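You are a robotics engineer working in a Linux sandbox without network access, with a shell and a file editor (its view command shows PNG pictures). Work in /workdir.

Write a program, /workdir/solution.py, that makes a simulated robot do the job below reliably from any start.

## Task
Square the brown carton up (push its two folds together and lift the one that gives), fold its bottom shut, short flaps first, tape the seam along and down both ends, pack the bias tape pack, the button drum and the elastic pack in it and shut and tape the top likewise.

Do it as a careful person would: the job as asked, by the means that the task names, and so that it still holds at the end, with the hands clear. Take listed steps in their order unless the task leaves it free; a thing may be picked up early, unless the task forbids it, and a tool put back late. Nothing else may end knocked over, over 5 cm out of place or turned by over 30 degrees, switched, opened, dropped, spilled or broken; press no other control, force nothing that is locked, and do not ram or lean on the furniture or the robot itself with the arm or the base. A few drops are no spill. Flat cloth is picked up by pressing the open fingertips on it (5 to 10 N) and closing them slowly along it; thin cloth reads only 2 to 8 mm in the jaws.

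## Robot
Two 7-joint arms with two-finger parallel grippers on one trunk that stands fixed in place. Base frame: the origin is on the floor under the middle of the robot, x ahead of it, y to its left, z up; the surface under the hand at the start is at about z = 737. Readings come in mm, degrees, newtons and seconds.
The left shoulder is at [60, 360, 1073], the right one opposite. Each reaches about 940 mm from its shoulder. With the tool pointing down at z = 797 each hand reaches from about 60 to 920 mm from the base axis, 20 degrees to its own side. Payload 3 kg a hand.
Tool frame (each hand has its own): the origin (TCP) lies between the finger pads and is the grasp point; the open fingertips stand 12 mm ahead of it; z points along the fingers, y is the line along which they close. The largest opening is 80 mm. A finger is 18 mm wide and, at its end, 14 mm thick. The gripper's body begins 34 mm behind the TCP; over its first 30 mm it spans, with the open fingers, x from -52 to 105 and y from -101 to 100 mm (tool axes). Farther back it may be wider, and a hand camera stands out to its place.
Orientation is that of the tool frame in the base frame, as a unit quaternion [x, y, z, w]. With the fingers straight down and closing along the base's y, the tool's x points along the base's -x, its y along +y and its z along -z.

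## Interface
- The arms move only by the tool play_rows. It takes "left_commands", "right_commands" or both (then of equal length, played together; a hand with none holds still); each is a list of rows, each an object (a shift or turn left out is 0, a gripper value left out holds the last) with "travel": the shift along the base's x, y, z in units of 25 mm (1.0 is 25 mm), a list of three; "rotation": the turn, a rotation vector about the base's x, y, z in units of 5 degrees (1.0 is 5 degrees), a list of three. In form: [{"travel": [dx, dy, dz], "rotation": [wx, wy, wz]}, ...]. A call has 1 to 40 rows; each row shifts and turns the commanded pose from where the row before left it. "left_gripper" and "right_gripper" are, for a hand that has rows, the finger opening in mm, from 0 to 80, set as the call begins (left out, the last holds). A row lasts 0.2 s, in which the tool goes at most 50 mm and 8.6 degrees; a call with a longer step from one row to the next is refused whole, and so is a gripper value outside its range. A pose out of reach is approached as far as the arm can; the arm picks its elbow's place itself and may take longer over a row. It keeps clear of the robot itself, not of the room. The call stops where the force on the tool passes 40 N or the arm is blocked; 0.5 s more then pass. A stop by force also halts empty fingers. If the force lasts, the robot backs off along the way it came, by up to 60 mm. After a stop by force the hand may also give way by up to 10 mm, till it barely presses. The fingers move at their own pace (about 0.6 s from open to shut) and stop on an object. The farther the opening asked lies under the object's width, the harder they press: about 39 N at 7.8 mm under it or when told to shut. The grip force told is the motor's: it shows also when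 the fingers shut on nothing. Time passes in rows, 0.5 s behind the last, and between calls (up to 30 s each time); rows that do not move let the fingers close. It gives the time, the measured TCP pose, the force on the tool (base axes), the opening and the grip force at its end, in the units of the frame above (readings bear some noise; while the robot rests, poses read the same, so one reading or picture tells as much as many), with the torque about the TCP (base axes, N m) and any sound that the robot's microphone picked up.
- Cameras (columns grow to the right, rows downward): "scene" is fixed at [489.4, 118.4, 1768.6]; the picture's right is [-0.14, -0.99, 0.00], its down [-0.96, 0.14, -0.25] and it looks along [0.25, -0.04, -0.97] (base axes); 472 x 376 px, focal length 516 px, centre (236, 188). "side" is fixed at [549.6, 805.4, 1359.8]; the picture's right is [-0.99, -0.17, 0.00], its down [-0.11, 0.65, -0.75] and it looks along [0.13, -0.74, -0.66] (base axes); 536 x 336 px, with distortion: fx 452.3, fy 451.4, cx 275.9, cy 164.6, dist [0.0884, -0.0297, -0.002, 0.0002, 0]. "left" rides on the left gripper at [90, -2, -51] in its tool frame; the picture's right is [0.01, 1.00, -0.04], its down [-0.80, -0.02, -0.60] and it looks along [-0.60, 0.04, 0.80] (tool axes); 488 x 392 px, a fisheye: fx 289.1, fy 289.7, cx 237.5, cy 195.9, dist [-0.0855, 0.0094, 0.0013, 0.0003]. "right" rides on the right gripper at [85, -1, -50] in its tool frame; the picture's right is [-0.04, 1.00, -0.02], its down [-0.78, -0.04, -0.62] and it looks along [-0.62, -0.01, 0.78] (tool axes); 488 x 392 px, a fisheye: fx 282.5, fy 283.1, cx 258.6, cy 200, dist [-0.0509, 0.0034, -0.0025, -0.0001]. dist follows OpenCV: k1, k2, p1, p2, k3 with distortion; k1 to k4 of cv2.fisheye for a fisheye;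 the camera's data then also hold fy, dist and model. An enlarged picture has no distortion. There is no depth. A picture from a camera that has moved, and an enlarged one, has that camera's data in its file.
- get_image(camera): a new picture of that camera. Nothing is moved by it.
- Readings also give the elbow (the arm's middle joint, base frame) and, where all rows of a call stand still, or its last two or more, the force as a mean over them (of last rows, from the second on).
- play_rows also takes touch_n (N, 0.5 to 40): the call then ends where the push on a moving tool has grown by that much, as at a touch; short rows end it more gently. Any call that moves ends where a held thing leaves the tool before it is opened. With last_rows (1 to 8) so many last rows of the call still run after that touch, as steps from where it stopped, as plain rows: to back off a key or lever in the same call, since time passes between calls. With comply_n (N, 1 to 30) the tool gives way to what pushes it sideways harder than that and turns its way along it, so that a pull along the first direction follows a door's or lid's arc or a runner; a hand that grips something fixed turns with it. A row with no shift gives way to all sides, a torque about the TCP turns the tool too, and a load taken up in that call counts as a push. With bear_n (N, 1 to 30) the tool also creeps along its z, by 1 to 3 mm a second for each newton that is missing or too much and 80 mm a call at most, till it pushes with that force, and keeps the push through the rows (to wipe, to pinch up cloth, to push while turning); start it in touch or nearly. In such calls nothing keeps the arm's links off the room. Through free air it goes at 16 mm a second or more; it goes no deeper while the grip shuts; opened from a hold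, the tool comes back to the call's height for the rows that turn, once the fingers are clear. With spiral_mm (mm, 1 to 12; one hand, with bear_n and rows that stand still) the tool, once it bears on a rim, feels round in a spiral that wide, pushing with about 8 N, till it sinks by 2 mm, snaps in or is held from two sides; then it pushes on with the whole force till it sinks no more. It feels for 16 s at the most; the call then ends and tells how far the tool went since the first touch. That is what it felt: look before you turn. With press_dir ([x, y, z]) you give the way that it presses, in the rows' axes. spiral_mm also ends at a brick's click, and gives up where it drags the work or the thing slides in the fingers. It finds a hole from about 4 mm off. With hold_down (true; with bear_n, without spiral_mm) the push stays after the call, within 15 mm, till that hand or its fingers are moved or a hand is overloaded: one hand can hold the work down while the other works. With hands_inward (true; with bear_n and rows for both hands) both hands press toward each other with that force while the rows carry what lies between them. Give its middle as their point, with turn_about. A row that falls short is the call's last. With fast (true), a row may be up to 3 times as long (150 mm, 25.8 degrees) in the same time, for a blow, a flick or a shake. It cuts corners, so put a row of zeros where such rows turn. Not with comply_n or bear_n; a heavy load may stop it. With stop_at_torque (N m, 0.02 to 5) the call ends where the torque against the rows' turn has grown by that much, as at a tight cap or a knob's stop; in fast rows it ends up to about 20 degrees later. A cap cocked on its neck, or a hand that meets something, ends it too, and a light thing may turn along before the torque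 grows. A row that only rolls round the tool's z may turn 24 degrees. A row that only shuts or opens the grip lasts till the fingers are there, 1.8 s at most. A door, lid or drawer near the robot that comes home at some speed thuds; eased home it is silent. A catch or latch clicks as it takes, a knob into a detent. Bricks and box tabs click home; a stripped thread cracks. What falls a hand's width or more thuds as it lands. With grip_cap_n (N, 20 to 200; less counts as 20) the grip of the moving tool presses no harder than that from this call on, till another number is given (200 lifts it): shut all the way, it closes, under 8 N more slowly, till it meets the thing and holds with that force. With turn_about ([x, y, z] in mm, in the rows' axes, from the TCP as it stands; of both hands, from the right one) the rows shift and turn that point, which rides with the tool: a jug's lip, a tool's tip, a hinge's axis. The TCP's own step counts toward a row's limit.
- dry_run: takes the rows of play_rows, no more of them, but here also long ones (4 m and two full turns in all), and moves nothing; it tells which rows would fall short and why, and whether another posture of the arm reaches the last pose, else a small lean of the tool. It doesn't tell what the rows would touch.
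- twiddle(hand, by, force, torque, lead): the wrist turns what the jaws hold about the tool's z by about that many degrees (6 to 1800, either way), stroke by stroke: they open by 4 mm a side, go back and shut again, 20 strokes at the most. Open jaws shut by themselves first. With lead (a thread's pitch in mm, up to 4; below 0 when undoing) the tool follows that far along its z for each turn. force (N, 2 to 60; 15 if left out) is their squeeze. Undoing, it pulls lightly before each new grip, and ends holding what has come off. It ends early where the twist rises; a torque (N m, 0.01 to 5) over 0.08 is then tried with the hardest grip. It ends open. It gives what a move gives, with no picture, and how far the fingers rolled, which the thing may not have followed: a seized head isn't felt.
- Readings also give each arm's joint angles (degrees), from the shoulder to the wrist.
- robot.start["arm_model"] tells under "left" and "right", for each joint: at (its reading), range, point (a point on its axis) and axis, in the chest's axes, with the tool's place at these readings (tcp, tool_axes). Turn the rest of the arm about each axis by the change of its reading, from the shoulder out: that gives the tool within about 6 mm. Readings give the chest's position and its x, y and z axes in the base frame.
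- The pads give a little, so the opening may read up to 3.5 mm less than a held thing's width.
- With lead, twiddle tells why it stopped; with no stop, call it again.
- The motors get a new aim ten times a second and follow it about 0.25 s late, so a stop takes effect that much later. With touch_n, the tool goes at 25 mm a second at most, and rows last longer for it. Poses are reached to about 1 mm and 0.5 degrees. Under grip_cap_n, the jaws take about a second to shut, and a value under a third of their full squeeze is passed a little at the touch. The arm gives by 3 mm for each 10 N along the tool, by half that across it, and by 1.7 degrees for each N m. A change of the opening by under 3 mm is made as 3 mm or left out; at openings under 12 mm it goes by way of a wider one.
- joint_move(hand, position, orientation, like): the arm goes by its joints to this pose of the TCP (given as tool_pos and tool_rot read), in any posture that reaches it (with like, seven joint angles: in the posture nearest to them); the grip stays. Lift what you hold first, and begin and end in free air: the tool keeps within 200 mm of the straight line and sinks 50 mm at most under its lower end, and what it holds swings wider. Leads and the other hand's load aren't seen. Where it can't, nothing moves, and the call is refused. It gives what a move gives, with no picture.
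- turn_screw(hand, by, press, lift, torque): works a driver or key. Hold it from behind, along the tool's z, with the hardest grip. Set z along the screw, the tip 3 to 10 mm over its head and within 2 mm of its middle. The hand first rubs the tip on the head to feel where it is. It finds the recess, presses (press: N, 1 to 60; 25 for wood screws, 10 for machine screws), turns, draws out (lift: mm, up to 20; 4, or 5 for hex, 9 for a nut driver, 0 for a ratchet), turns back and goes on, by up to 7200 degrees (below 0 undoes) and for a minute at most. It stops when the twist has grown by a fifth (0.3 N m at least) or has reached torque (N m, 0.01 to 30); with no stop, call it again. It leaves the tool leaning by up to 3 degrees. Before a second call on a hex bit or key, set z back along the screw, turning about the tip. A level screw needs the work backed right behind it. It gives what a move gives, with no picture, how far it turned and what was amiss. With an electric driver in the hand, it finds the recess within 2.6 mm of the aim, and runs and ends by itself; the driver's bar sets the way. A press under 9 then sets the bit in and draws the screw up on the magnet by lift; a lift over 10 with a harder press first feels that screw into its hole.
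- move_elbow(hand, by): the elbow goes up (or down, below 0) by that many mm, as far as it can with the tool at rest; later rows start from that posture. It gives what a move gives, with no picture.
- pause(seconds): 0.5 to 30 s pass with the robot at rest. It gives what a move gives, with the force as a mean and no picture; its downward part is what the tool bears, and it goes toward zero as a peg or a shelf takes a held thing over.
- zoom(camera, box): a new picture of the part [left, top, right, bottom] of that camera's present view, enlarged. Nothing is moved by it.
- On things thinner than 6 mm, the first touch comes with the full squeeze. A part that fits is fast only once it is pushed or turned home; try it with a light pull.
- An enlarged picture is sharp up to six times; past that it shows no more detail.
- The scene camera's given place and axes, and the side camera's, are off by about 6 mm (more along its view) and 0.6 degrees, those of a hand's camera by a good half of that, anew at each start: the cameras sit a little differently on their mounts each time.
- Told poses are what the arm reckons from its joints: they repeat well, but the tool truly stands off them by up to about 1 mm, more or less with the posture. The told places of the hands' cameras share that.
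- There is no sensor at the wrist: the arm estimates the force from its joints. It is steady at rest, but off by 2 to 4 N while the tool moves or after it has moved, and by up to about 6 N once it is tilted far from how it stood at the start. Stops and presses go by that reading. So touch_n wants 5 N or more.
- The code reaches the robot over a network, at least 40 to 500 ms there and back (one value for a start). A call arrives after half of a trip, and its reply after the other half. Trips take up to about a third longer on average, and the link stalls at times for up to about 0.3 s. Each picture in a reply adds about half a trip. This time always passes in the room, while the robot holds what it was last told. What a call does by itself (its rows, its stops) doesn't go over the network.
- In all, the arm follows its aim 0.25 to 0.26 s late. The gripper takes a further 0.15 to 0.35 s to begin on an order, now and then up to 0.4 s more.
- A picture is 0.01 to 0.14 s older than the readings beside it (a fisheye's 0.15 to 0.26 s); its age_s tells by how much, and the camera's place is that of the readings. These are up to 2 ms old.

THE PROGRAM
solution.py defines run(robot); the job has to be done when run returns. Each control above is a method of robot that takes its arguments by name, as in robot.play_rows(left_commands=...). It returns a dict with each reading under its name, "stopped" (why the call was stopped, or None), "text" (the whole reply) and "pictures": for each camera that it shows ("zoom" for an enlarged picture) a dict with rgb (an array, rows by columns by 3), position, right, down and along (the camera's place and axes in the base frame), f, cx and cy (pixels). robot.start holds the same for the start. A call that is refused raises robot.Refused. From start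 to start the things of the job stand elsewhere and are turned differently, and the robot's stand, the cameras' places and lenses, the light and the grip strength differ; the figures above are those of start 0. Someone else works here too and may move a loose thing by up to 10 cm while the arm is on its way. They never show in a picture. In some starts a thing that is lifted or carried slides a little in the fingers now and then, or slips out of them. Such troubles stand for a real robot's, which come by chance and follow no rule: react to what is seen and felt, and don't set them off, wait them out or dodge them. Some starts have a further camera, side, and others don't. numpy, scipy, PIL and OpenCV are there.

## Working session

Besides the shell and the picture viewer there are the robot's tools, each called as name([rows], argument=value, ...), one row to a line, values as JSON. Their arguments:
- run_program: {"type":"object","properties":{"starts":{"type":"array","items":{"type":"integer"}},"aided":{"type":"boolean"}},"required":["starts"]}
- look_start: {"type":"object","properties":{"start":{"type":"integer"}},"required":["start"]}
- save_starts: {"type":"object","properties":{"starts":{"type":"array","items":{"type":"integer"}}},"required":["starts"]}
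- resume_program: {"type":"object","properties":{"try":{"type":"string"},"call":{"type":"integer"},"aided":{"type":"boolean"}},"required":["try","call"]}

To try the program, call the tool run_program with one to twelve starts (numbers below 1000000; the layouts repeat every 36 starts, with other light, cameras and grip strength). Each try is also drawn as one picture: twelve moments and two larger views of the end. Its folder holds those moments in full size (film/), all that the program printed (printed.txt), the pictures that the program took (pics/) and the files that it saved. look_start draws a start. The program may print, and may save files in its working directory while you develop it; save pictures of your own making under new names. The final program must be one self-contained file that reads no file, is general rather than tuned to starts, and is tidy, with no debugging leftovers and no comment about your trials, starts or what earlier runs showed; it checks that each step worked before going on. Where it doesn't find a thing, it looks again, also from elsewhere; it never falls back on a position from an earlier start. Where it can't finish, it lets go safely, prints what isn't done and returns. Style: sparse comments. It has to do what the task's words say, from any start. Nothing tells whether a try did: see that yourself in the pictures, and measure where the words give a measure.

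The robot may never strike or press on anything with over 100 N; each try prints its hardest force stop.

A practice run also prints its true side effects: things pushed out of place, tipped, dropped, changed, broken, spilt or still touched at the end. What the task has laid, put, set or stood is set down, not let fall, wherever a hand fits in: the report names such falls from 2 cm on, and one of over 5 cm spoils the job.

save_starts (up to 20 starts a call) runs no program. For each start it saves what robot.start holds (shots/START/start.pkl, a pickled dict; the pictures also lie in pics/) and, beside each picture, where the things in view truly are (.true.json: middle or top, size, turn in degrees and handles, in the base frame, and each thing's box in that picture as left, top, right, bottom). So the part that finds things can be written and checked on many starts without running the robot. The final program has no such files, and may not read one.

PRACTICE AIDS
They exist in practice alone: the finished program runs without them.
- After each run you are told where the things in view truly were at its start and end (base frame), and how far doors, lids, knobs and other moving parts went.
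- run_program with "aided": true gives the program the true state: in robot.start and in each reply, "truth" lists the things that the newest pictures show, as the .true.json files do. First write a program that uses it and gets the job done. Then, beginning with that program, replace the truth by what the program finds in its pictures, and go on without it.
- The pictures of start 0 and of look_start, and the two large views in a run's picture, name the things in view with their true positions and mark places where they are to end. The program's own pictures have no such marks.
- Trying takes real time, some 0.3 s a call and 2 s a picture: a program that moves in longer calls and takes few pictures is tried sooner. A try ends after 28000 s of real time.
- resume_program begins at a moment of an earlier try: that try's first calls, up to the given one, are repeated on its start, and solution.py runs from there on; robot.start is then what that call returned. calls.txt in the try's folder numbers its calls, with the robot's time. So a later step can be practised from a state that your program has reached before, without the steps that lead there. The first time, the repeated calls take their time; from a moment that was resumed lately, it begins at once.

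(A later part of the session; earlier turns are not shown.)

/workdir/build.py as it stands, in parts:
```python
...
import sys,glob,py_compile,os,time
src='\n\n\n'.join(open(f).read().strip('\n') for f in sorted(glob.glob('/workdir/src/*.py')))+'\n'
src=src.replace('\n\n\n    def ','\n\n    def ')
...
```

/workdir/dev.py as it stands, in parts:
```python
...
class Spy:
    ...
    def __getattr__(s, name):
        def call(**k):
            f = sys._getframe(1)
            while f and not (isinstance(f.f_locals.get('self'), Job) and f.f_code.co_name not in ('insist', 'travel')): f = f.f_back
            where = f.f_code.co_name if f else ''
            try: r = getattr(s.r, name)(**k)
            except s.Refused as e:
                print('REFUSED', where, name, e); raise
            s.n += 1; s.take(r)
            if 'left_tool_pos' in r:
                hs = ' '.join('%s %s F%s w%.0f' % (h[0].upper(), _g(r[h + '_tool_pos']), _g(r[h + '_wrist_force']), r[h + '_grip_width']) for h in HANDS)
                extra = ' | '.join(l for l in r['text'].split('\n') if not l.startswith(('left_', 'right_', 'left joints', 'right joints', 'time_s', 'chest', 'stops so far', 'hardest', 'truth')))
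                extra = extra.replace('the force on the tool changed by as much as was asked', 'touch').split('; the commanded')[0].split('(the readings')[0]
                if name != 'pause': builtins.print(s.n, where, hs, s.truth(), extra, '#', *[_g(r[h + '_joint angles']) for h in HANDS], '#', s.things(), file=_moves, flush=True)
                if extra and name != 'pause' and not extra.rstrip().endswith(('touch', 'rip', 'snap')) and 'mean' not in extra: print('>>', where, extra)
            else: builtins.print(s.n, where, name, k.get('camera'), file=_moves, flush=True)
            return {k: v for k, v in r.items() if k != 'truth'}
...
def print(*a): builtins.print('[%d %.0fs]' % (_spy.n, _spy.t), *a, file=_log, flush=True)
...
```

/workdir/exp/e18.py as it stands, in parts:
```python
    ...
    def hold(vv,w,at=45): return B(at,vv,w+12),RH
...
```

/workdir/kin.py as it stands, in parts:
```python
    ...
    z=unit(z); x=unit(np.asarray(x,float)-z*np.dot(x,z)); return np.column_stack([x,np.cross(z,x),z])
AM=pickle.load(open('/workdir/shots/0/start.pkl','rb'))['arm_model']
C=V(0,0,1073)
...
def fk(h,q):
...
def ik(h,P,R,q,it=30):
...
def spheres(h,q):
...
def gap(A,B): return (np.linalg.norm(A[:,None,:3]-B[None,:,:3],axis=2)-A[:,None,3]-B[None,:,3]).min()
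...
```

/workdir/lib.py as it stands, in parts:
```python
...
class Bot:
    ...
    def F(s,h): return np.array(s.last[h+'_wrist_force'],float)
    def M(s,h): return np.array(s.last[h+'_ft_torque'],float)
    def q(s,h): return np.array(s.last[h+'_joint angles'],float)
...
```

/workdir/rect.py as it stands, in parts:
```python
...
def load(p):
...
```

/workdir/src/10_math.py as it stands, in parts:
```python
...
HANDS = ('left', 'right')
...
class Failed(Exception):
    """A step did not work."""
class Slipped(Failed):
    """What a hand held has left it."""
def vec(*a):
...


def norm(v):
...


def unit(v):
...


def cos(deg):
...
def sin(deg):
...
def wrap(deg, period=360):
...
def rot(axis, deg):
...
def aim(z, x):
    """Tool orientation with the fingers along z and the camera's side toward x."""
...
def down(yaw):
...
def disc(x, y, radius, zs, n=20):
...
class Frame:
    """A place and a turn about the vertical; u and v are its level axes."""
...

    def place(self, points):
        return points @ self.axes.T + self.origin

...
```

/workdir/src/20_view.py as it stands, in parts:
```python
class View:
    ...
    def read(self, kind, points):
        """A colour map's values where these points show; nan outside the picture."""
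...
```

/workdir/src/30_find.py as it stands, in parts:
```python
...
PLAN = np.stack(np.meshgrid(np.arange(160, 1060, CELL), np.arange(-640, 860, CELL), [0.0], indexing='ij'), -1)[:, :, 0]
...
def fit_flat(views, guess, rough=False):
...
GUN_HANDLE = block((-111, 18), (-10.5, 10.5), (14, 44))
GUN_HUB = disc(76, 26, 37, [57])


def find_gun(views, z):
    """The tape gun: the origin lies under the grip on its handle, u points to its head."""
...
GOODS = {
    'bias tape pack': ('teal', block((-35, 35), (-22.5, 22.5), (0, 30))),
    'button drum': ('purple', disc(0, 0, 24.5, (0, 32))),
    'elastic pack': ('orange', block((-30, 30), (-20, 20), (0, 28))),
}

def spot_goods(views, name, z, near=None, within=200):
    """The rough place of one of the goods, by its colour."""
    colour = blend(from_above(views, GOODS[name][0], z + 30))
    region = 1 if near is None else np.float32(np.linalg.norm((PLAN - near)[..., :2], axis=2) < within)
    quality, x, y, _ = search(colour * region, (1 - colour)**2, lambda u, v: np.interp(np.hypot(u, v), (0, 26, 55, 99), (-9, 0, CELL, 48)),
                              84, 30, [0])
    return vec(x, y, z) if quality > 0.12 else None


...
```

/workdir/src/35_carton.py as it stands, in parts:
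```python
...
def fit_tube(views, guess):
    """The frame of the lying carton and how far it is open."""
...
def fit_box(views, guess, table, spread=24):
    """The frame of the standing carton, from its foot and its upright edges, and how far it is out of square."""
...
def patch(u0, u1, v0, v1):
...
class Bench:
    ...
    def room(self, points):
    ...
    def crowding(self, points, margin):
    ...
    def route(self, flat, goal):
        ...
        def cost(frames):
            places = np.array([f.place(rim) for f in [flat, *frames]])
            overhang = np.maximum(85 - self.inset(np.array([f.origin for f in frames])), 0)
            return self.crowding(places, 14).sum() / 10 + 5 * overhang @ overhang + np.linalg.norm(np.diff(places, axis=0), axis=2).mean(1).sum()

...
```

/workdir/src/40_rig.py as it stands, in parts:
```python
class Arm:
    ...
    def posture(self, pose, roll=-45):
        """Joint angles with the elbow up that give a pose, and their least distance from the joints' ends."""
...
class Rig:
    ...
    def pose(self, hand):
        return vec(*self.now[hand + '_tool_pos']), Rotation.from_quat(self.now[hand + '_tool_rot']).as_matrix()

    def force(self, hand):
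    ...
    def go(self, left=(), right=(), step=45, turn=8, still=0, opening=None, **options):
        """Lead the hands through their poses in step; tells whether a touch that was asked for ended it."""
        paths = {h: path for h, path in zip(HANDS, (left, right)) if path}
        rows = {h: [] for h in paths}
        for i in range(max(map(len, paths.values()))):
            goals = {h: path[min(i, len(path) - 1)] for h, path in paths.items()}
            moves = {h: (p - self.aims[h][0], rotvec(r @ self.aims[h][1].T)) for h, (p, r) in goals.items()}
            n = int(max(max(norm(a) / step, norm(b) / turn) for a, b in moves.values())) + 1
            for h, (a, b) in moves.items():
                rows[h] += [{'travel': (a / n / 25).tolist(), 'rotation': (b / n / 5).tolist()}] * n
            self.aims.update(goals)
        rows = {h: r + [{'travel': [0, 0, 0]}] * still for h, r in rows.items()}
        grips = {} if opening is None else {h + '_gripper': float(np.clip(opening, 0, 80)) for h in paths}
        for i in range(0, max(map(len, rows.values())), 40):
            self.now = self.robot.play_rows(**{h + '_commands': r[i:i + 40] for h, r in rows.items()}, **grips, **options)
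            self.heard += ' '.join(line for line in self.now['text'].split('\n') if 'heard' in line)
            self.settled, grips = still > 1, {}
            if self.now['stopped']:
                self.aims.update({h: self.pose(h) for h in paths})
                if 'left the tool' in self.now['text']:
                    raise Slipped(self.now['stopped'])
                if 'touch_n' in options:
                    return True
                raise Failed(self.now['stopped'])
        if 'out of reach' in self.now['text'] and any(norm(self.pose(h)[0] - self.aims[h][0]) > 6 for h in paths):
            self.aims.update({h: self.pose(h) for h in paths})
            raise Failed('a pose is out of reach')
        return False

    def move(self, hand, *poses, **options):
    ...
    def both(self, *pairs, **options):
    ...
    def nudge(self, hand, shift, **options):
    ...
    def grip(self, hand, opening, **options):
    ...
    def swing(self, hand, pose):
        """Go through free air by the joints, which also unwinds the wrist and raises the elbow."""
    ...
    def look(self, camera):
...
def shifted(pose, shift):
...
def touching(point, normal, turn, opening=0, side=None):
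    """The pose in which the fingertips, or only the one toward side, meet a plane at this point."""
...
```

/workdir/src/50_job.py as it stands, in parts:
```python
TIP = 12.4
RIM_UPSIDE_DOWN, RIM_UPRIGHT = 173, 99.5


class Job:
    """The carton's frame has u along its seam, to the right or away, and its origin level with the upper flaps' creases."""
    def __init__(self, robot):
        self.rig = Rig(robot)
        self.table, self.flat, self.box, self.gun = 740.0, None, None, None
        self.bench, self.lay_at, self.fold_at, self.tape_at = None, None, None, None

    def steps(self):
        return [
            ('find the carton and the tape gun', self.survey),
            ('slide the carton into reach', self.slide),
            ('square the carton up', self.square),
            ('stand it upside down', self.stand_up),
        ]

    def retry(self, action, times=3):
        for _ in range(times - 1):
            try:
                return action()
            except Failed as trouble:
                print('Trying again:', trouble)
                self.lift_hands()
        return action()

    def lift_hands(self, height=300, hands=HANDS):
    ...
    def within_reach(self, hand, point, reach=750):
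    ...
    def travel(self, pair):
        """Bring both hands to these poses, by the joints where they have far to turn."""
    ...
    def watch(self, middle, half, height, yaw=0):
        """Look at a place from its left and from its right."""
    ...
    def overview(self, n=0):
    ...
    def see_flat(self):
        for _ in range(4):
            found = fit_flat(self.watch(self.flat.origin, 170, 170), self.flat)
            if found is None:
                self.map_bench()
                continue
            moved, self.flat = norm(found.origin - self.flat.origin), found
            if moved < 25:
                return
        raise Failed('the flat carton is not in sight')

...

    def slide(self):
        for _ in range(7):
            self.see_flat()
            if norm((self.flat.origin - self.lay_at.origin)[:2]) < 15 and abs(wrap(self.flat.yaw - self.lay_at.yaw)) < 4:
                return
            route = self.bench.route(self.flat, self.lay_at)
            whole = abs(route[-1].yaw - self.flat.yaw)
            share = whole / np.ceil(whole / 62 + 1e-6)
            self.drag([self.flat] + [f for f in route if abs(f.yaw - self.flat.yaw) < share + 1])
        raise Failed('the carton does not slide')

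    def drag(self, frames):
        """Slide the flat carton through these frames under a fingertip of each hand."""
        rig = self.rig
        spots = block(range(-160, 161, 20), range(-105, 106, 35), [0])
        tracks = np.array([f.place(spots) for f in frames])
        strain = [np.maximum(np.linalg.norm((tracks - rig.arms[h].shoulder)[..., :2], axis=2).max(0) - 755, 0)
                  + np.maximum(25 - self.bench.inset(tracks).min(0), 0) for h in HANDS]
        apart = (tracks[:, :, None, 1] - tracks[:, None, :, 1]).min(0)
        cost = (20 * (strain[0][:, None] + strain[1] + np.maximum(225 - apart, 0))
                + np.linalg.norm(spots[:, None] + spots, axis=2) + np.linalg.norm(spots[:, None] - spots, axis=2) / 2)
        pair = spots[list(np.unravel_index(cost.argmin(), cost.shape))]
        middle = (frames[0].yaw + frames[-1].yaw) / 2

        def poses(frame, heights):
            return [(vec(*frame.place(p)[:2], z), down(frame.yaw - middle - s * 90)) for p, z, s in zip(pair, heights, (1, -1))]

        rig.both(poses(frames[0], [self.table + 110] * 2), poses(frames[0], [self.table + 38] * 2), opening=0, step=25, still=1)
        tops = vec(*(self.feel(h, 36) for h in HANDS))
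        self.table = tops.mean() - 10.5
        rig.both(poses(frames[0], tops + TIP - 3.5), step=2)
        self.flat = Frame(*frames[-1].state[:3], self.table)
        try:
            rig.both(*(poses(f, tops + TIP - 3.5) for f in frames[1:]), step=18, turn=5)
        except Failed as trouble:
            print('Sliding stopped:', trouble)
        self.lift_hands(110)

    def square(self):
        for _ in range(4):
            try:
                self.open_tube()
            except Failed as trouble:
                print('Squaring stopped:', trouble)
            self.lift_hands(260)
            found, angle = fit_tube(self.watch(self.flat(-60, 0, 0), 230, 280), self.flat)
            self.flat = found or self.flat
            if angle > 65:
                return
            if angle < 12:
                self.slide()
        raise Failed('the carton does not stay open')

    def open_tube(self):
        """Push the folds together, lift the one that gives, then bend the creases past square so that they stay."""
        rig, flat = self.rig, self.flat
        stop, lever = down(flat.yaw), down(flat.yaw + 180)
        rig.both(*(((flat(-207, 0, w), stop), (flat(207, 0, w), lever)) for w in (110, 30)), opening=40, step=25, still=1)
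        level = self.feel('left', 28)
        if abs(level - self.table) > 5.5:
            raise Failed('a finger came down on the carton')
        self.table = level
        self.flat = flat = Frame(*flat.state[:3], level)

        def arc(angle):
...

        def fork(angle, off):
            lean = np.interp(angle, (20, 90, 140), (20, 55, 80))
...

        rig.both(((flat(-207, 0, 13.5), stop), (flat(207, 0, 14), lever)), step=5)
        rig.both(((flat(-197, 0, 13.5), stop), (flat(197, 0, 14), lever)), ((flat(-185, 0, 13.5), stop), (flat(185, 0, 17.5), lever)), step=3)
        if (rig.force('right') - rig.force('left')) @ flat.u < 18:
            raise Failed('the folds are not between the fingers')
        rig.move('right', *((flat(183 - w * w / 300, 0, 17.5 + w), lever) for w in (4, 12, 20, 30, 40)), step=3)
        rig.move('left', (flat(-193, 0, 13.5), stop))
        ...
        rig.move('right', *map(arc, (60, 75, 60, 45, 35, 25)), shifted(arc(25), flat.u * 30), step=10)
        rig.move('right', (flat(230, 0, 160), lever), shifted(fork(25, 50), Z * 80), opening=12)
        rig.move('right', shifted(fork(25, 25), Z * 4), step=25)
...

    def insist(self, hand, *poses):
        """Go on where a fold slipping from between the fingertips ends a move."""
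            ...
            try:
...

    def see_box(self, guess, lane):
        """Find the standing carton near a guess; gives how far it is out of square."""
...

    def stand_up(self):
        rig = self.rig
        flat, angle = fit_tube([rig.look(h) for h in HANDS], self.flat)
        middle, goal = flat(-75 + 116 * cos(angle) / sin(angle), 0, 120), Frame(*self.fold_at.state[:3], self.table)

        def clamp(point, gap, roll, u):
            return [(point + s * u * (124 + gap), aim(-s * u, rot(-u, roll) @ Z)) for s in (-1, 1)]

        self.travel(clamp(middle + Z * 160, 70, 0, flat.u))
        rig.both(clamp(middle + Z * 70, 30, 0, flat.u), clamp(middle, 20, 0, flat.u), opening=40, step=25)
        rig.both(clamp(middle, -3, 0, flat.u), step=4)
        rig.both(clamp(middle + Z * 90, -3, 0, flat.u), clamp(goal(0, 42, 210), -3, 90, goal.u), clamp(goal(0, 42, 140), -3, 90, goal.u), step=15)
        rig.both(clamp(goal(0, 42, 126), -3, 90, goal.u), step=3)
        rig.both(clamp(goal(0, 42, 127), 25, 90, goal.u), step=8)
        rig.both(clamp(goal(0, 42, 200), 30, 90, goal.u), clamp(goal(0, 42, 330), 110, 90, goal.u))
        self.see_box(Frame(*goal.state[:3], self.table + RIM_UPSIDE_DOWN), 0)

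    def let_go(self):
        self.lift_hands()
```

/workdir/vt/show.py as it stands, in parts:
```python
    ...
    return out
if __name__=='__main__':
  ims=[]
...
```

```bash
cd /workdir && python3 - <<'E'
p='/workdir/src/50_job.py'; s=open(p).read()
def rep(a,b):
    global s
    assert s.count(a)==1,(s.count(a),a); s=s.replace(a,b)
def cut(a,b,new):
    global s
    i=s.index(a); j=s.index(b,i); s=s[:i]+new+s[j:]
cut("        def fork(angle, off):","        rig.both(((flat(-207, 0, 13.5)",'''        def fork(angle, press=0, out=0, back=0):
            lean = 45 + 0.45 * max(angle - 60, 0)
            lower = 8 + 150 * sin(angle) - press - 28 * cos(lean)
            under = (4 + 150 * sin(angle) - 4 * cos(angle) - lower) * cos(max(angle, lean)) / sin(max(angle, lean))
            axis, across = (flat.u * cos(a) + Z * sin(a) for a in (lean, lean + 90))
            return flat(32 + 150 * cos(angle) + 4 * sin(angle) - under + out, 0, lower) + 14 * across + (12 + back) * axis, aim(-axis, -flat.v)

''')
cut("        rig.move('right', (flat(230, 0, 160)","    def insist",'''        rig.move('right', (flat(230, 0, 160), lever), fork(21, -50, 12, 60), opening=28)
        rig.move('right', fork(21, 0, 12, 30), step=25)
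        self.insist('right', fork(21, 0, 12), fork(21), fork(38), fork(55))
        rig.move('left', (flat(-199, 0, 21), rot(flat.v, -30) @ stop))
        self.insist('right', fork(70, 3), fork(82, 5))
        rig.move('left', *(shifted(rig.aims['left'], flat.u * u + Z * w) for u, w in ((-15, 10), (-20, 70), (-70, 210))), step=25)
        self.insist('right', fork(92, 5), fork(105, 5), fork(118, 4), fork(132, 3), fork(118, -3), fork(100, -8, 5), fork(75, -30, 20))

''')
rep("((flat(-185, 0, 13.5), stop), (flat(185, 0, 17.5), lever))","((flat(-186, 0, 13.5), stop), (flat(186, 0, 17.5), lever))")
rep("flat(183 - w * w / 300","flat(184 - w * w / 300")
rep("self.table, self.flat, self.box, self.gun = 740.0, None, None, None","self.table, self.flat, self.opened, self.box, self.gun = 740.0, None, 0, None, None\n        self.hold, self.goods = None, {}")
cut("            found = fit_flat(self.watch(self.flat.origin, 170","            if found is None",'''            if self.opened < 10:
                found = fit_flat(self.watch(self.flat.origin, 170, 170), self.flat)
            else:
                found, self.opened = fit_tube(self.watch(self.flat(-60, 0, 0), 230, 280), self.flat)
''')
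rep("if moved < 25:","if moved < 30:")
cut("    def slide(self):","            route = self","""    def slide(self, within=15):
        for _ in range(7):
            self.see_flat()
            if self.opened > 40 or norm((self.flat.origin - self.lay_at.origin)[:2]) + abs(wrap(self.flat.yaw - self.lay_at.yaw)) * 2 < within:
                return
""")
rep("within=15","within=20")
cut("    def square(self):","    def open_tube","""    def square(self):
        for _ in range(4):
            try:
                self.open_tube()
            except Failed as trouble:
                print('Squaring stopped:', trouble)
                self.rig.nudge('right', self.flat.u * 70 + Z * 10, step=10)
            self.lift_hands(260)
            self.opened = 75
            self.slide(within=35)
            if self.opened > 60:
                return
        raise Failed('the carton does not stay open')

""")
cut("    def stand_up(self):","    def let_go","""    def stand_up(self):
        rig, flat = self.rig, self.flat
        middle, goal = flat(-75 + 116 * cos(self.opened) / sin(self.opened), 0, 120), self.fold_at.at(self.table)

        def clamp(point, gap, roll, u):
            return [(point + s * u * (124 + gap), aim(-s * u, rot(-u, roll - 12) @ Z)) for s in (-1, 1)]

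        self.travel(clamp(middle + Z * 160, 70, 0, flat.u))
        rig.both(clamp(middle + Z * 70, 30, 0, flat.u), clamp(middle, 20, 0, flat.u), opening=40, step=25)
        self.squeeze(clamp(middle, -3, 0, flat.u))
        rig.both(clamp(middle + Z * 90, -3, 0, flat.u), *(clamp(goal(0, 44, w), -3, 90, goal.u) for w in (210, 140)), step=15)
        rig.both(clamp(goal(0, 44, 126), -3, 90, goal.u), step=3)
        rig.both(clamp(goal(0, 44, 127), 25, 90, goal.u), step=8)
        rig.both(clamp(goal(0, 44, 200), 30, 70, goal.u), clamp(goal(0, 44, 320), 100, 0, goal.u))
        self.see_box(goal.at(self.table + RIM_UPSIDE_DOWN), 0)

    def squeeze(self, pair):
        self.rig.both(pair, step=4)
        if (self.rig.force('left') - self.rig.force('right')) @ unit(pair[0][0] - pair[1][0]) < 10:
            raise Failed('the carton is not between the hands')

""")
rep("""            ('stand it upside down', self.stand_up),
""","""            ('stand it upside down', self.stand_up),
            ('fold the short bottom flaps', lambda: self.fold_short_flaps(0)),
            ('fold the long bottom flaps', self.fold_long_flaps),
            ('tape the bottom', self.tape),
            ('turn the carton over', self.turn_over),
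            ('open it wide', self.open_wide),
            *((f'pack the {name}', lambda name=name: self.pack(name)) for name in GOODS),
            ('fold the short top flaps', lambda: self.fold_short_flaps(-66)),
            ('fold the long top flaps', self.fold_long_flaps),
            ('tape the top', self.tape),
""")
i=s.index("    def let_go"); s=s[:i]
open(p,'w').write(s)
p='/workdir/src/10_math.py'; s=open(p).read()
rep("    def place(self","    def at(self, z):\n        return Frame(*self.state[:3], z)\n\n    def place(self")
open(p,'w').write(s)
p='/workdir/src/35_carton.py'; s=open(p).read()
rep("self.crowding(places, 14).sum() / 10","self.crowding(places, 20).sum() / 5")
open(p,'w').write(s)
E
sed -i 's/Frame(\*frames\[-1\].state\[:3\], self.table)/frames[-1].at(self.table)/; s/Frame(\*flat.state\[:3\], level)/flat.at(level)/' src/50_job.py
cat > src/55_fold.py <<'E'
    def flap(self, side, along, angle, radius, off=0):
        """A point off the outer face of a flap that is turned inward by this angle, and that face's normal."""
        box = self.box
        out = {'left': -box.u, 'right': box.u, 'near': -box.v, 'far': box.v}[side]
        crease = box(0, along, 0) + 112 * out if side in HANDS else box(along, 0, 4) + 77 * out
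        normal = out * cos(angle) + Z * sin(angle)
        return crease + (Z * cos(angle) - out * sin(angle)) * radius + normal * (2 + off), normal

    def raised(self, pose, height=300):
        return vec(*pose[0][:2], max(pose[0][2], self.table + height)), pose[1]

    def pinch(self, hand):
        if not 1.5 < self.rig.grip(hand, 0, grip_cap_n=200) < 7:
            self.rig.grip(hand, 40)
            raise Failed('the fingers missed the flap')

    def fold_short_flaps(self, far_angle):
        """Fold both short flaps at once, and tip the far long flap over them so that they stay down."""
        rig, box = self.rig, self.box
        level, steep = aim(box.u * cos(12) - Z * sin(12), Z), aim(-Z, -box.v)

        def push(angle, off=0):
            return (touching(*self.flap('left', -38, angle, np.interp(angle, (45, 60, 90), (56, 46, 36)), off), level),
                    touching(*self.flap('right', -38, angle, 56, off), steep))

        def end(angle, along=-93):
            point, normal = self.flap('far', along, angle, 58, -2)
            return point, rot(normal, 10) @ aim(box.u, np.cross(box.u, normal))

        self.travel([self.raised(pose, 320) for pose in push(0, 90)])
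        rig.both(push(0, 40), push(0, 12), opening=0, step=25)
        rig.both(*map(push, range(15, 91, 15)), (push(90, -1)[0], (box(45, -38, 19), steep)), step=8)
        rig.grip('right', 80)
        rig.move('right', (box(0, -38, 22), steep), (box(0, -38, 12.5), steep), step=8)
        if rig.force('right')[2] > 20:
            raise Failed('the short flaps do not go down')
        rig.move('left', (box(-100, -38, 30), level), (box(-170, -38, 45), level), step=15)
        rig.move('left', end(far_angle, -160), opening=64)
        rig.move('left', end(far_angle), step=12)
        self.pinch('left')
        rig.move('left', *map(end, np.linspace(far_angle, 68, 10)[1:]), turn=6)
        rig.move('right', (box(0, -38, 125), steep), step=20)
        self.take_near_flap()
        rig.move('left', end(55), end(40), turn=6)
        rig.grip('left', 50)
        rig.move('left', end(40, -160), step=15)
        rig.move('left', self.raised(end(0, -260)))

    def take_near_flap(self):
        turn = aim(-Z, self.box.u)
        self.rig.move('right', (self.box(45, -77, 120), turn), opening=44)
        self.rig.move('right', (self.box(45, -77, 66), turn), step=10)
        self.pinch('right')

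    def tow(self, goal):
        """Slide the carton to another place by the flap that the right hand holds."""
        start, end = self.box.state, goal.at(self.box.origin[2]).state
        end[2] = start[2] + wrap(end[2] - start[2])
        frames = [Frame(*s) for s in np.linspace(start, end, 9)[1:]]
        self.rig.move('right', *((f(45, -77, 66), aim(-Z, f.u)) for f in frames), turn=6.5)
        if self.rig.width('right') < 1.5:
            raise Slipped('the flap slipped from the fingers')
        self.box = frames[-1]

    def fold_long_flaps(self):
        """Turn the carton lengthwise and shut it; the right hand stays on the seam."""
        self.tow(self.tape_at)
        rig, box = self.rig, self.box
        aslant = unit(box.u - box.v)

        def far(angle, off=0):
            return touching(*self.flap('far', -35, angle, 45, off), aim(-box.v * sin(35) - Z * cos(35), -box.u))

        def near(angle, off=0):
            turn = aim(-aslant * sin(30) - Z * cos(30), aslant)
            return touching(*self.flap('near', 17, angle, 58 - angle / 9, off), turn, 80, -box.v)

        rig.swing('left', self.raised(far(0, 130)))
        rig.move('left', far(10, 45), opening=0)
        rig.move('left', *map(far, (10, 30, 50, 70, 90)), far(90, -7), step=8)
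        rig.grip('right', 80)
        rig.move('right', near(0, 15))
        rig.move('right', *map(near, range(0, 81, 20)), near(90, -9), step=8)
        if rig.pose('right')[0][2] > near(90, 6)[0][2]:
            raise Failed('the long flaps do not lie flat')
        rig.nudge('left', 40 * (box.v + Z), step=15)

    def turn_over(self):
        """Tip the carton over twice between both hands, end over end."""
        self.see_box(self.box, self.box.yaw)
        rig, foot = self.rig, self.box.at(self.table)

        def clamp(u, w, roll, gap=-6, pitch=0):
            turns = [rot(foot.u, s * pitch) @ aim(-s * foot.v, rot(foot.v, roll) @ Z) for s in (1, -1)]
            return [touching(foot(u, s * (79 + gap), w), s * foot.v, turn, 50) for s, turn in zip((1, -1), turns)]

        self.travel(clamp(-45, 300, -35, 110))
        rig.both(clamp(-45, 210, -35, 25), clamp(-45, 135, -35, 18), opening=50, step=30)
        self.squeeze(clamp(-45, 135, -35))
        rig.both(clamp(-45, 222, -35), clamp(25, 222, 55), clamp(25, 172, 55), step=18)
        rig.both(clamp(25, 158, 55), step=3)
        rig.both(clamp(25, 159, 55, 20), step=8)
        rig.both(clamp(-20, 159, -17, 20), clamp(-20, 159, -90, 20))
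        self.squeeze(clamp(-20, 159, -90))
        rig.both(clamp(-20, 198, -90), clamp(45, 198, 0), clamp(45, 150, 0), clamp(45, 104, 0, pitch=6), step=18)
        rig.both(clamp(45, 87, 0, pitch=6), step=3)
        rig.both(clamp(45, 89, 0, 15, 6), step=8)
        rig.both(clamp(45, 200, 0, 30, 6), clamp(0, 300, 0, 110, 6))
        self.see_box(foot.at(self.table + RIM_UPRIGHT), foot.yaw)

    def open_wide(self):
        """Bend the far flap outward to let the hand's camera by, and turn the carton crosswise for packing."""
        rig, box = self.rig, self.box

        def inside(angle, off=0, radius=58):
            point, normal = self.flap('far', -25, -angle, radius, -4 - off)
            return touching(point, -normal, aim(-box.v * sin(10) - Z * cos(10), box.v))

        rig.move('right', self.raised((box(45, -77, 0), aim(-Z, box.u)), 260))
        self.take_near_flap()
        rig.move('left', inside(0, 10, 150), inside(0, 10, 95), opening=60)
        rig.move('left', inside(0, 10), *map(inside, (20, 45, 70, 90, 110, 130, 110, 90, 70)), inside(60, 10, 100), step=9)
        rig.move('left', self.raised((self.fold_at(-235, 0, 0), down(-90))))
        self.tow(self.fold_at)
        rig.grip('right', 40)
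        self.lift_hands()
        self.see_box(self.box, 0)
E
cat > src/60_tape.py <<'E'
    def gun_grasp(self):
        """The pose on the gun's handle, leaning where the reach or a neighbour asks for it."""
        gun = self.gun
        cant = 7 if self.bench.room(gun.place(patch(-20, 0, 85, 105))).min() < 6 else 0
        for lean in (0, 8, 16, 24):
            pose = gun(0, 0, 33), rot(gun.u, cant) @ rot(gun.v, -lean) @ down(gun.yaw)
            if self.rig.arms['left'].posture(pose)[1] > 8:
                break
        return pose, rot(Y, -lean) @ down(0)

    def fetch_gun(self):
        rig = self.rig
        for n in range(6):
            pose, _ = self.gun_grasp()
            rig.move('left', self.raised(rig.aims['left'], 160), shifted(pose, Z * 130), opening=56)
            found = find_gun([rig.look('left')], self.table)
            if found is None:
                rig.move('left', (self.within_reach('left', self.gun(-150, 60 * (-1)**n, 360)), down(0)))
                self.gun = find_gun([rig.look('left')], self.table) or find_gun([rig.look('scene')], self.table) or self.gun
                continue
            moved, self.gun = norm(found.origin - self.gun.origin), found
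            if moved > 20:
                continue
            pose, turn = self.gun_grasp()
            rig.move('left', shifted(pose, Z * 45), step=25)
            if rig.move('left', pose, step=5, touch_n=12):
                continue
            if 17 < rig.grip('left', 0, grip_cap_n=200) < 27:
                self.hold = vec(0, 0, 33), turn
                rig.nudge('left', Z * 150, step=20)
                return
            rig.grip('left', 56)
        raise Failed('the tape gun could not be picked up')

    def return_gun(self):
        rig, (pose, _) = self.rig, self.gun_grasp()
        rig.move('left', shifted(pose, Z * 150), step=35)
        rig.move('left', shifted(pose, Z * 25), step=20)
        rig.move('left', shifted(pose, -Z * 4), step=3, touch_n=9)
        rig.grip('left', 56)
        self.hold = None
        rig.nudge('left', Z * 130, step=25)

    def roller(self, u, w, steep, v=0):
        """The left hand's pose that puts the gun's roller at this place, with the gun pointing down so steeply."""
        ahead = -self.box.u * cos(steep) - Z * sin(steep)
        gun = np.column_stack([ahead, np.cross(self.box.v, ahead), self.box.v])
        return self.box(u, v, w) + gun @ (self.hold[0] - GUN_ROLLER), gun @ self.hold[1]

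    def tape(self):
        rig = self.rig
        rig.move('left', self.raised(shifted(rig.aims['left'], self.box.v * 120), 280))
        rig.swing('left', (self.box.at(self.table)(0, 215, 240), down(self.box.yaw - 90)))
        self.box = fit_box([rig.look('left')], self.box, self.table)[0] or self.box
        box = self.box
        aside = box.at(self.table)(90, 300, 350), down(box.yaw)
        rig.move('left', aside)
        self.fetch_gun()

        def roll(*places, **options):
            rig.move('left', *(self.roller(*p) for p in places), **options)

        rig.move('left', aside, step=25)
        roll((-160, 26, 60, 120), (-150, -14, 85), (-142, -50, 85), step=20)
        rig.heard = ''
        roll((-120, -50, 85), step=5, still=2)
        roll((-120, 3, 85), (-119, 12, 85), (-114, 18, 90), (-100, 18, 95), (-95, 14, 100), (-50, 13, 100), step=6)
        beside = touching(box(30, -56, 6), Z, aim(box.v * sin(35) - Z * cos(35), -box.v))
        rig.nudge('right', Z * 25, step=15)
        rig.move('right', shifted(beside, Z * 18))
        rig.move('right', shifted(beside, -Z * 9), step=5)
        roll((40, 13, 95), (80, 13, 90), (108, 14, 80), (108, 14, 60), (110, 15, 40), (120, 17, 40), step=8, turn=5)
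        roll((131, 14, 38), (133, 0, 38), (130, -8, 38), (122, -10, 38), (122, -50, 38), step=6, still=2)
        roll((145, -58, 45), (185, -58, 65), (230, -58, 85), step=8, turn=5)
        print('heard', rig.heard.count('rip'), rig.heard.count('snap'))
        rig.nudge('right', Z * 30, step=15)
        rig.move('right', self.raised(shifted(rig.aims['right'], -box.v * 150)))
        roll((180, 60, 85, 100), (20, 100, 80, 170), step=35)
        rig.move('left', aside, step=35)
        self.return_gun()
        self.lift_hands()
E
cat > src/65_pack.py <<'E'
    def see_goods(self, name, views, near=None):
        spot = spot_goods(views, name, self.table, near)
        found = None if spot is None else fit_goods(views[-1:], name, spot)
        if found:
            self.goods[name] = found
        return found

    def goods_grasp(self, name):
        """The best pose that the right arm can take on one of the goods, its opening and its lean."""
        (foot, size), shape = self.goods[name], GOODS[name][1]
        length, width, height = np.ptp(shape, axis=0) * size
        others = np.vstack([f.place(patch(*np.sort(GOODS[n][1], 0)[[0, -1], :2].T.ravel()) * (k if len(GOODS[n][1]) == 8 else 0.85))
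                            for n, (f, k) in self.goods.items() if n != name] + [-1000 * X])
        opening, away = min(width + 20, 80), unit((foot.origin - self.tape_at.origin) * Y)
        yaws = [(a + b, b) for a in (0, 180) for b in (0, -12, 12, -24, 24)] if length > width + 5 else [(a, 0) for a in range(0, 360, 15)]
        choices = []
        for (yaw, twist), lean, cant in itertools.product(yaws, (PACK_LEAN, 20, 33), (0, -8, 8)):
            at = Frame(*foot.origin[:2], foot.yaw + yaw, foot.origin[2])
            point = foot(cos(yaw - twist) * (length - width) * 0.72 * (twist == 0), 0, height + 1 - lean / 8)
            turn = rot(at.u, cant) @ aim(at.u * sin(lean) - Z * cos(lean), at.u)
            near = abs((others - point) @ at.axes)
            tight = np.clip(np.minimum(20 - near[:, 0], opening / 2 + 20 - near[:, 1]), 0, 15).max()
            low = abs(at.v @ away) * (8 - cant * np.sign(at.v @ away))
            cost = 8 * tight + 3 * low + abs(cant) + 2 * abs(twist) + 8 * (lean - PACK_LEAN) - 6 * at.u[0]
            choices.append((cost, (point, turn), min(opening + abs(twist) / 2, 80), lean))
        for _, pose, opening, lean in sorted(choices, key=lambda c: c[0]):
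            if self.rig.arms['right'].posture(pose)[1] > 9:
                return pose, opening, lean
        raise Failed(f'the {name} is out of reach')

    def veer(self, pose, **options):
        """Take the right hand, pointing down, to a pose the way round that its wrist allows."""
        (a, start), (b, end) = self.rig.aims['right'], pose
        first, last = (70 + wrap(np.degrees(np.arctan2(-r[1, 0], -r[0, 0])) - 70) for r in (start, end))
        halfway = [((a + b) / 2, down((first + last) / 2))] if abs(last - first) > 120 else []
        self.rig.move('right', *halfway, pose, **options)

    def pick(self, name):
        """Grip one of the goods and lift it; gives the hand's lean and where the hand is on it."""
        rig = self.rig
        for _ in range(4):
            before = self.goods[name][0].origin
            pose, opening, _ = self.goods_grasp(name)
            self.veer(self.raised(pose, 240), opening=opening)
            rig.move('right', shifted(pose, Z * 105))
            if not self.see_goods(name, [rig.look('right')], before):
                raise Failed(f'the {name} is no longer there')
            fine, opening, lean = self.goods_grasp(name)
            if norm(self.goods[name][0].origin - before) < 20:
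                break
        self.veer(shifted(fine, Z * 90), opening=opening)
        rig.move('right', shifted(fine, Z * 32), step=20, still=1)
        if rig.move('right', fine, step=4, touch_n=9) and rig.pose('right')[0][2] > fine[0][2] + 4:
            raise Failed(f'the hand met something above the {name}')
        (foot, size), at = self.goods[name], rig.pose('right')[0]
        if abs(rig.grip('right', 0, grip_cap_n=20) + 1.5 - np.ptp(GOODS[name][1][:, 1]) * size) > 8:
            rig.grip('right', opening)
            raise Failed(f'the fingers missed the {name}')
        rig.move('right', self.raised(rig.aims['right'], 250), step=25)
        return lean, norm((at - foot.origin)[:2]), at[2] - foot.origin[2]

    def set_down(self, pose, above):
        """Lower what the right hand holds from this far above a pose until it stands, and let go."""
        rig = self.rig
        self.veer(self.raised(pose, 250), step=35)
        if rig.width('right') < 15:
            raise Slipped('the hand is empty')
        rig.move('right', shifted(pose, Z * above), step=25, still=1)
        rig.move('right', shifted(pose, -Z * 3), step=5, touch_n=8)
        if rig.pose('right')[0][2] > pose[0][2] + 17:
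            raise Failed('the hand met something on its way down')
        rig.grip('right', rig.width('right') + 14)
        rig.move('right', self.raised(rig.aims['right'], 230), step=20)

    def pack(self, name):
        rig = self.rig
        self.veer((vec(430, -250, self.table + 350), down(25)))
        views = [rig.look('right')]
        self.goods = {}
        for other in list(GOODS)[list(GOODS).index(name):]:
            self.see_goods(other, views)
        lean, ahead, height = self.pick(name)
        v, floor = PLACES[name]
        box = self.box.at(self.table)
        self.set_down((box(0, max(v + ahead, -6), floor + height), aim(box.v * sin(lean) - Z * cos(lean), box.v)), 185 - floor)
        self.see_box(self.box, 0)
E
python3 - <<'E'
p='/workdir/src/50_job.py'; s=open(p).read()
s=s.replace("RIM_UPSIDE_DOWN, RIM_UPRIGHT = 173, 99.5\n","RIM_UPSIDE_DOWN, RIM_UPRIGHT = 173, 99.5\nPACK_LEAN = 8\nPLACES = {'bias tape pack': (-27, 8), 'button drum': (39, 8), 'elastic pack': (-24, 38)}\n"); open(p,'w').write(s)
p='/workdir/src/30_find.py'; s=open(p).read()
s=s.replace("GUN_HUB = disc(76, 26, 37, [57])\n","GUN_HUB = disc(76, 26, 37, [57])\nGUN_ROLLER = vec(183, -32.5, 29)\n"); open(p,'w').write(s)
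E
cat > mock.py <<'E'
"""Kinematic dry run of the whole job with ideal vision. mock.py lay(x,y,yaw) fold(x,y) tape(x,y)"""
import sys,pickle,subprocess,types,glob,numpy as np
import kin
exec('\n\n'.join(open(f).read() for f in sorted(glob.glob('/workdir/src/*.py'))))
np.set_printoptions(precision=0,suppress=True,linewidth=200)
S=pickle.load(open('shots/0/start.pkl','rb'))
class Mock:
    class Refused(Exception): pass
    def __init__(s):
        s.start=S; s.q={h:np.array(S[h+'_joint angles']) for h in HANDS}; s.c={h:kin.fk(h,s.q[h])[:2] for h in HANDS}; s.w={h:80 for h in HANDS}; s.t=0; s.bad={}; s.n=0
    def reply(s,stop=None):
        r={'stopped':stop,'text':''}; s.t+=.8; s.n+=1
        for h in HANDS: r.update({h+'_tool_pos':s.c[h][0],h+'_tool_rot':Rotation.from_matrix(s.c[h][1]).as_quat(),h+'_wrist_force':Y*(15 if h=='left' else -15),h+'_grip_width':s.w[h],h+'_ft_torque':[0,0,0]})
        return r
    def where(s):
        f=sys._getframe(1); o=[]
        while f:
            if isinstance(f.f_locals.get('self'),Job): o.append('%s:%d'%(f.f_code.co_name,f.f_lineno))
            f=f.f_back
        return o[0] if not o[0].startswith(('travel','insist','roll','veer','squeeze')) else o[1]
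    def note(s,k,v,x):
        k=(s.where(),k)
        if k not in s.bad or v<s.bad[k][0]: s.bad[k]=(round(v),x)
    def play_rows(s,**k):
        hs=[h for h in HANDS if h+'_commands' in k]; n=len(k[hs[0]+'_commands']); assert n<=40
        for h in hs:
            if h+'_gripper' in k: s.w[h]=k[h+'_gripper'] or {'pin':3.3,'fet':22,'pic':44}.get(s.where()[:3],0)
        for i in range(n):
            s.t+=.2
            for h in hs:
                r=k[h+'_commands'][i]; d=np.array(r['travel'])*25; w=np.array(r.get('rotation',[0,0,0]))*5.; assert norm(d)<=50 and norm(w)<=8.6
                s.c[h]=(s.c[h][0]+d,Rotation.from_rotvec(np.radians(w)).as_matrix()@s.c[h][1])
                if i%2 and i<n-1: continue
                s.q[h],e=kin.ik(h,*s.c[h],s.q[h],6); lo,hi=np.array(kin.AM[h]['range']).T; lo[3]=22; m=np.minimum(s.q[h]-lo,hi-s.q[h])
                if e>3: s.note(h+' reach',-e,s.q[h])
                elif m.min()<12: s.note(h+' j%d'%(m.argmin()+1),m.min(),s.q[h])
            if i%3==0 or i==n-1:
                g=kin.gap(*(kin.spheres(h,s.q[h]) for h in HANDS))
                if g<3: s.note('gap',g,'')
        if s.where().startswith('feel'): h=hs[0]; s.c[h]=(vec(*s.c[h][0][:2],740+12.4+(10.5 if s.w[h]==0 else 0)),s.c[h][1]); return s.reply('touch')
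        return s.reply()
    def joint_move(s,hand,position,orientation,like):
        s.c[hand]=(np.array(position),Rotation.from_quat(orientation).as_matrix()); s.q[hand],e=kin.ik(hand,*s.c[hand],like); s.t+=3
        if e>3: s.note(hand+' jm',-e,like)
        return s.reply()
    def pause(s,seconds): return s.reply()
def trial(lay,fold,tape,gun=(700,480,10),board=(700,-200)):
    m=Mock(); j=Job(m); G=globals(); j.rig.look=lambda c:None
    j.lay_at=j.flat=Frame(*lay,740); j.fold_at=Frame(*fold,-90,740); j.tape_at=Frame(*tape,10,740); j.gun=Frame(*gun,740)
    j.bench=object.__new__(Bench); j.bench.gaps=np.full(PLAN.shape[:2],99.); j.bench.edge=250; j.bench.slope=0
    G.update(fit_flat=lambda v,g:g,fit_tube=lambda v,g:(g,77),fit_box=lambda v,g,*a:(g,0),find_gun=lambda *a:j.gun,spot_goods=lambda *a:1,
      fit_goods=lambda v,n,s:(Frame(board[0]+{'bi':0,'bu':-45,'el':45}[n[:2]],board[1]+{'bi':-45}.get(n[:2],45),40,751),1.05))
    if 'stubs' in G: stubs(j)
    j.overview()
    for name,step in j.steps()[1:]: step()
    print('##',lay,fold,tape,'t',round(m.t),'calls',m.n)
    for k,v in m.bad.items(): print('  ',*k,*v)
if __name__=='__main__':
    for a in eval(sys.argv[1]) if len(sys.argv)>1 else [((485,60,-90),(470,110),(560,110))]: trial(*a)
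E
time python3 mock.py "[((485,60,-90),(470,110),(560,110)),((380,180,-96),(400,210),(530,210)),((380,-30,-84),(400,20),(530,20))]" 2>&1 | grep -v heard
```

```text
## (485, 60, -90) (470, 110) (560, 110) t 610 calls 222
   tape:984 left j4 10 [  5. -24.   9. 164. 110.  78.  47.]
   tape:987 left j4 12 [  7. -12.   9. 162. 114.  79.  18.]
   tape:993 left j7 10 [ -2.  43.   4.  80.  94.  79. 109.]
   pick:1047 right j7 11 [  15.   32.    4.   90.   -8.   48. -198.]
## (380, 180, -96) (400, 210) (530, 210) t 613 calls 222
   watch:604 left j4 4 [ 15. -23. -17. 170. -12.  33. -80.]
   open_tube:718 left j4 5 [ 16. -17. -19. 169. -12.  28. -84.]
   tape:984 left j4 3 [-14. -29.   9. 171.  95.  91.  43.]
   tape:986 left j4 5 [-15. -23.   9. 169.  95.  91.  39.]
   tape:987 left j4 4 [-14. -35.   8. 170.  95.  91.  35.]
   pick:1047 right j7 5 [  28.   32.  -13.   90.    3.   48. -204.]
   pick:1048 right j7 6 [  26.   34.   -9.   92.    1.   44. -203.]
   pick:1054 right j7 10 [  20.   41.   -3.   93.   -4.   37. -199.]
   pick:1055 right j7 11 [  18.   42.   -1.   92.   -6.   35. -198.]
## (380, -30, -84) (400, 20) (530, 20) t 608 calls 221
   watch:604 right j4 11 [ 36. -15. -10. 163.  -5.  32. -60.]
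   open_tube:718 right j4 11 [ 36. -11. -12. 163.  -5.  28. -64.]
   open_tube:718 left j4 9 [ 27.  -4.   4. 165.   1.  19. -53.]
   open_tube:742 left j4 10 [-21.  33.  32. 164. -23. -20. -56.]
   open_tube:744 right j4 11 [ 49.  -5. -32. 163.  -7.  21. -73.]
   open_tube:747 left j4 10 [-29.  37.  34. 164. -29. -21. -57.]
   open_tube:749 left j4 1 [-117.   59.  106.  173.  -46.   36.  -44.]
   lift_hands:586 left j4 2 [-120.   66.  112.  172.  -43.   45.  -44.]
   watch:604 left j4 4 [-119.   69.  117.  170.  -41.   51.  -42.]
   stand_up:777 left j4 5 [-11. -12.   1. 169.  86.  92.  11.]
   stand_up:779 left j4 9 [ -5.   1.   9. 165. 100.  87.   2.]
   fold_short_flaps:822 left j4 9 [-12. -18.   4. 165.  78.  85.  32.]
   fold_short_flaps:823 left j4 9 [ -5. -10.  10. 165.  90.  79.  26.]
   fold_short_flaps:828 left j4 10 [-10.  -8.   6. 164.  82.  81.  24.]
   tape:984 left j4 11 [ 14. -26.   6. 163. 114.  72.  61.]
   fold_long_flaps:871 gap -5 
   fold_long_flaps:872 gap -5 
   fold_long_flaps:873 gap -1 
real	0m7.851s
user	0m7.739s
sys	0m0.112s
```

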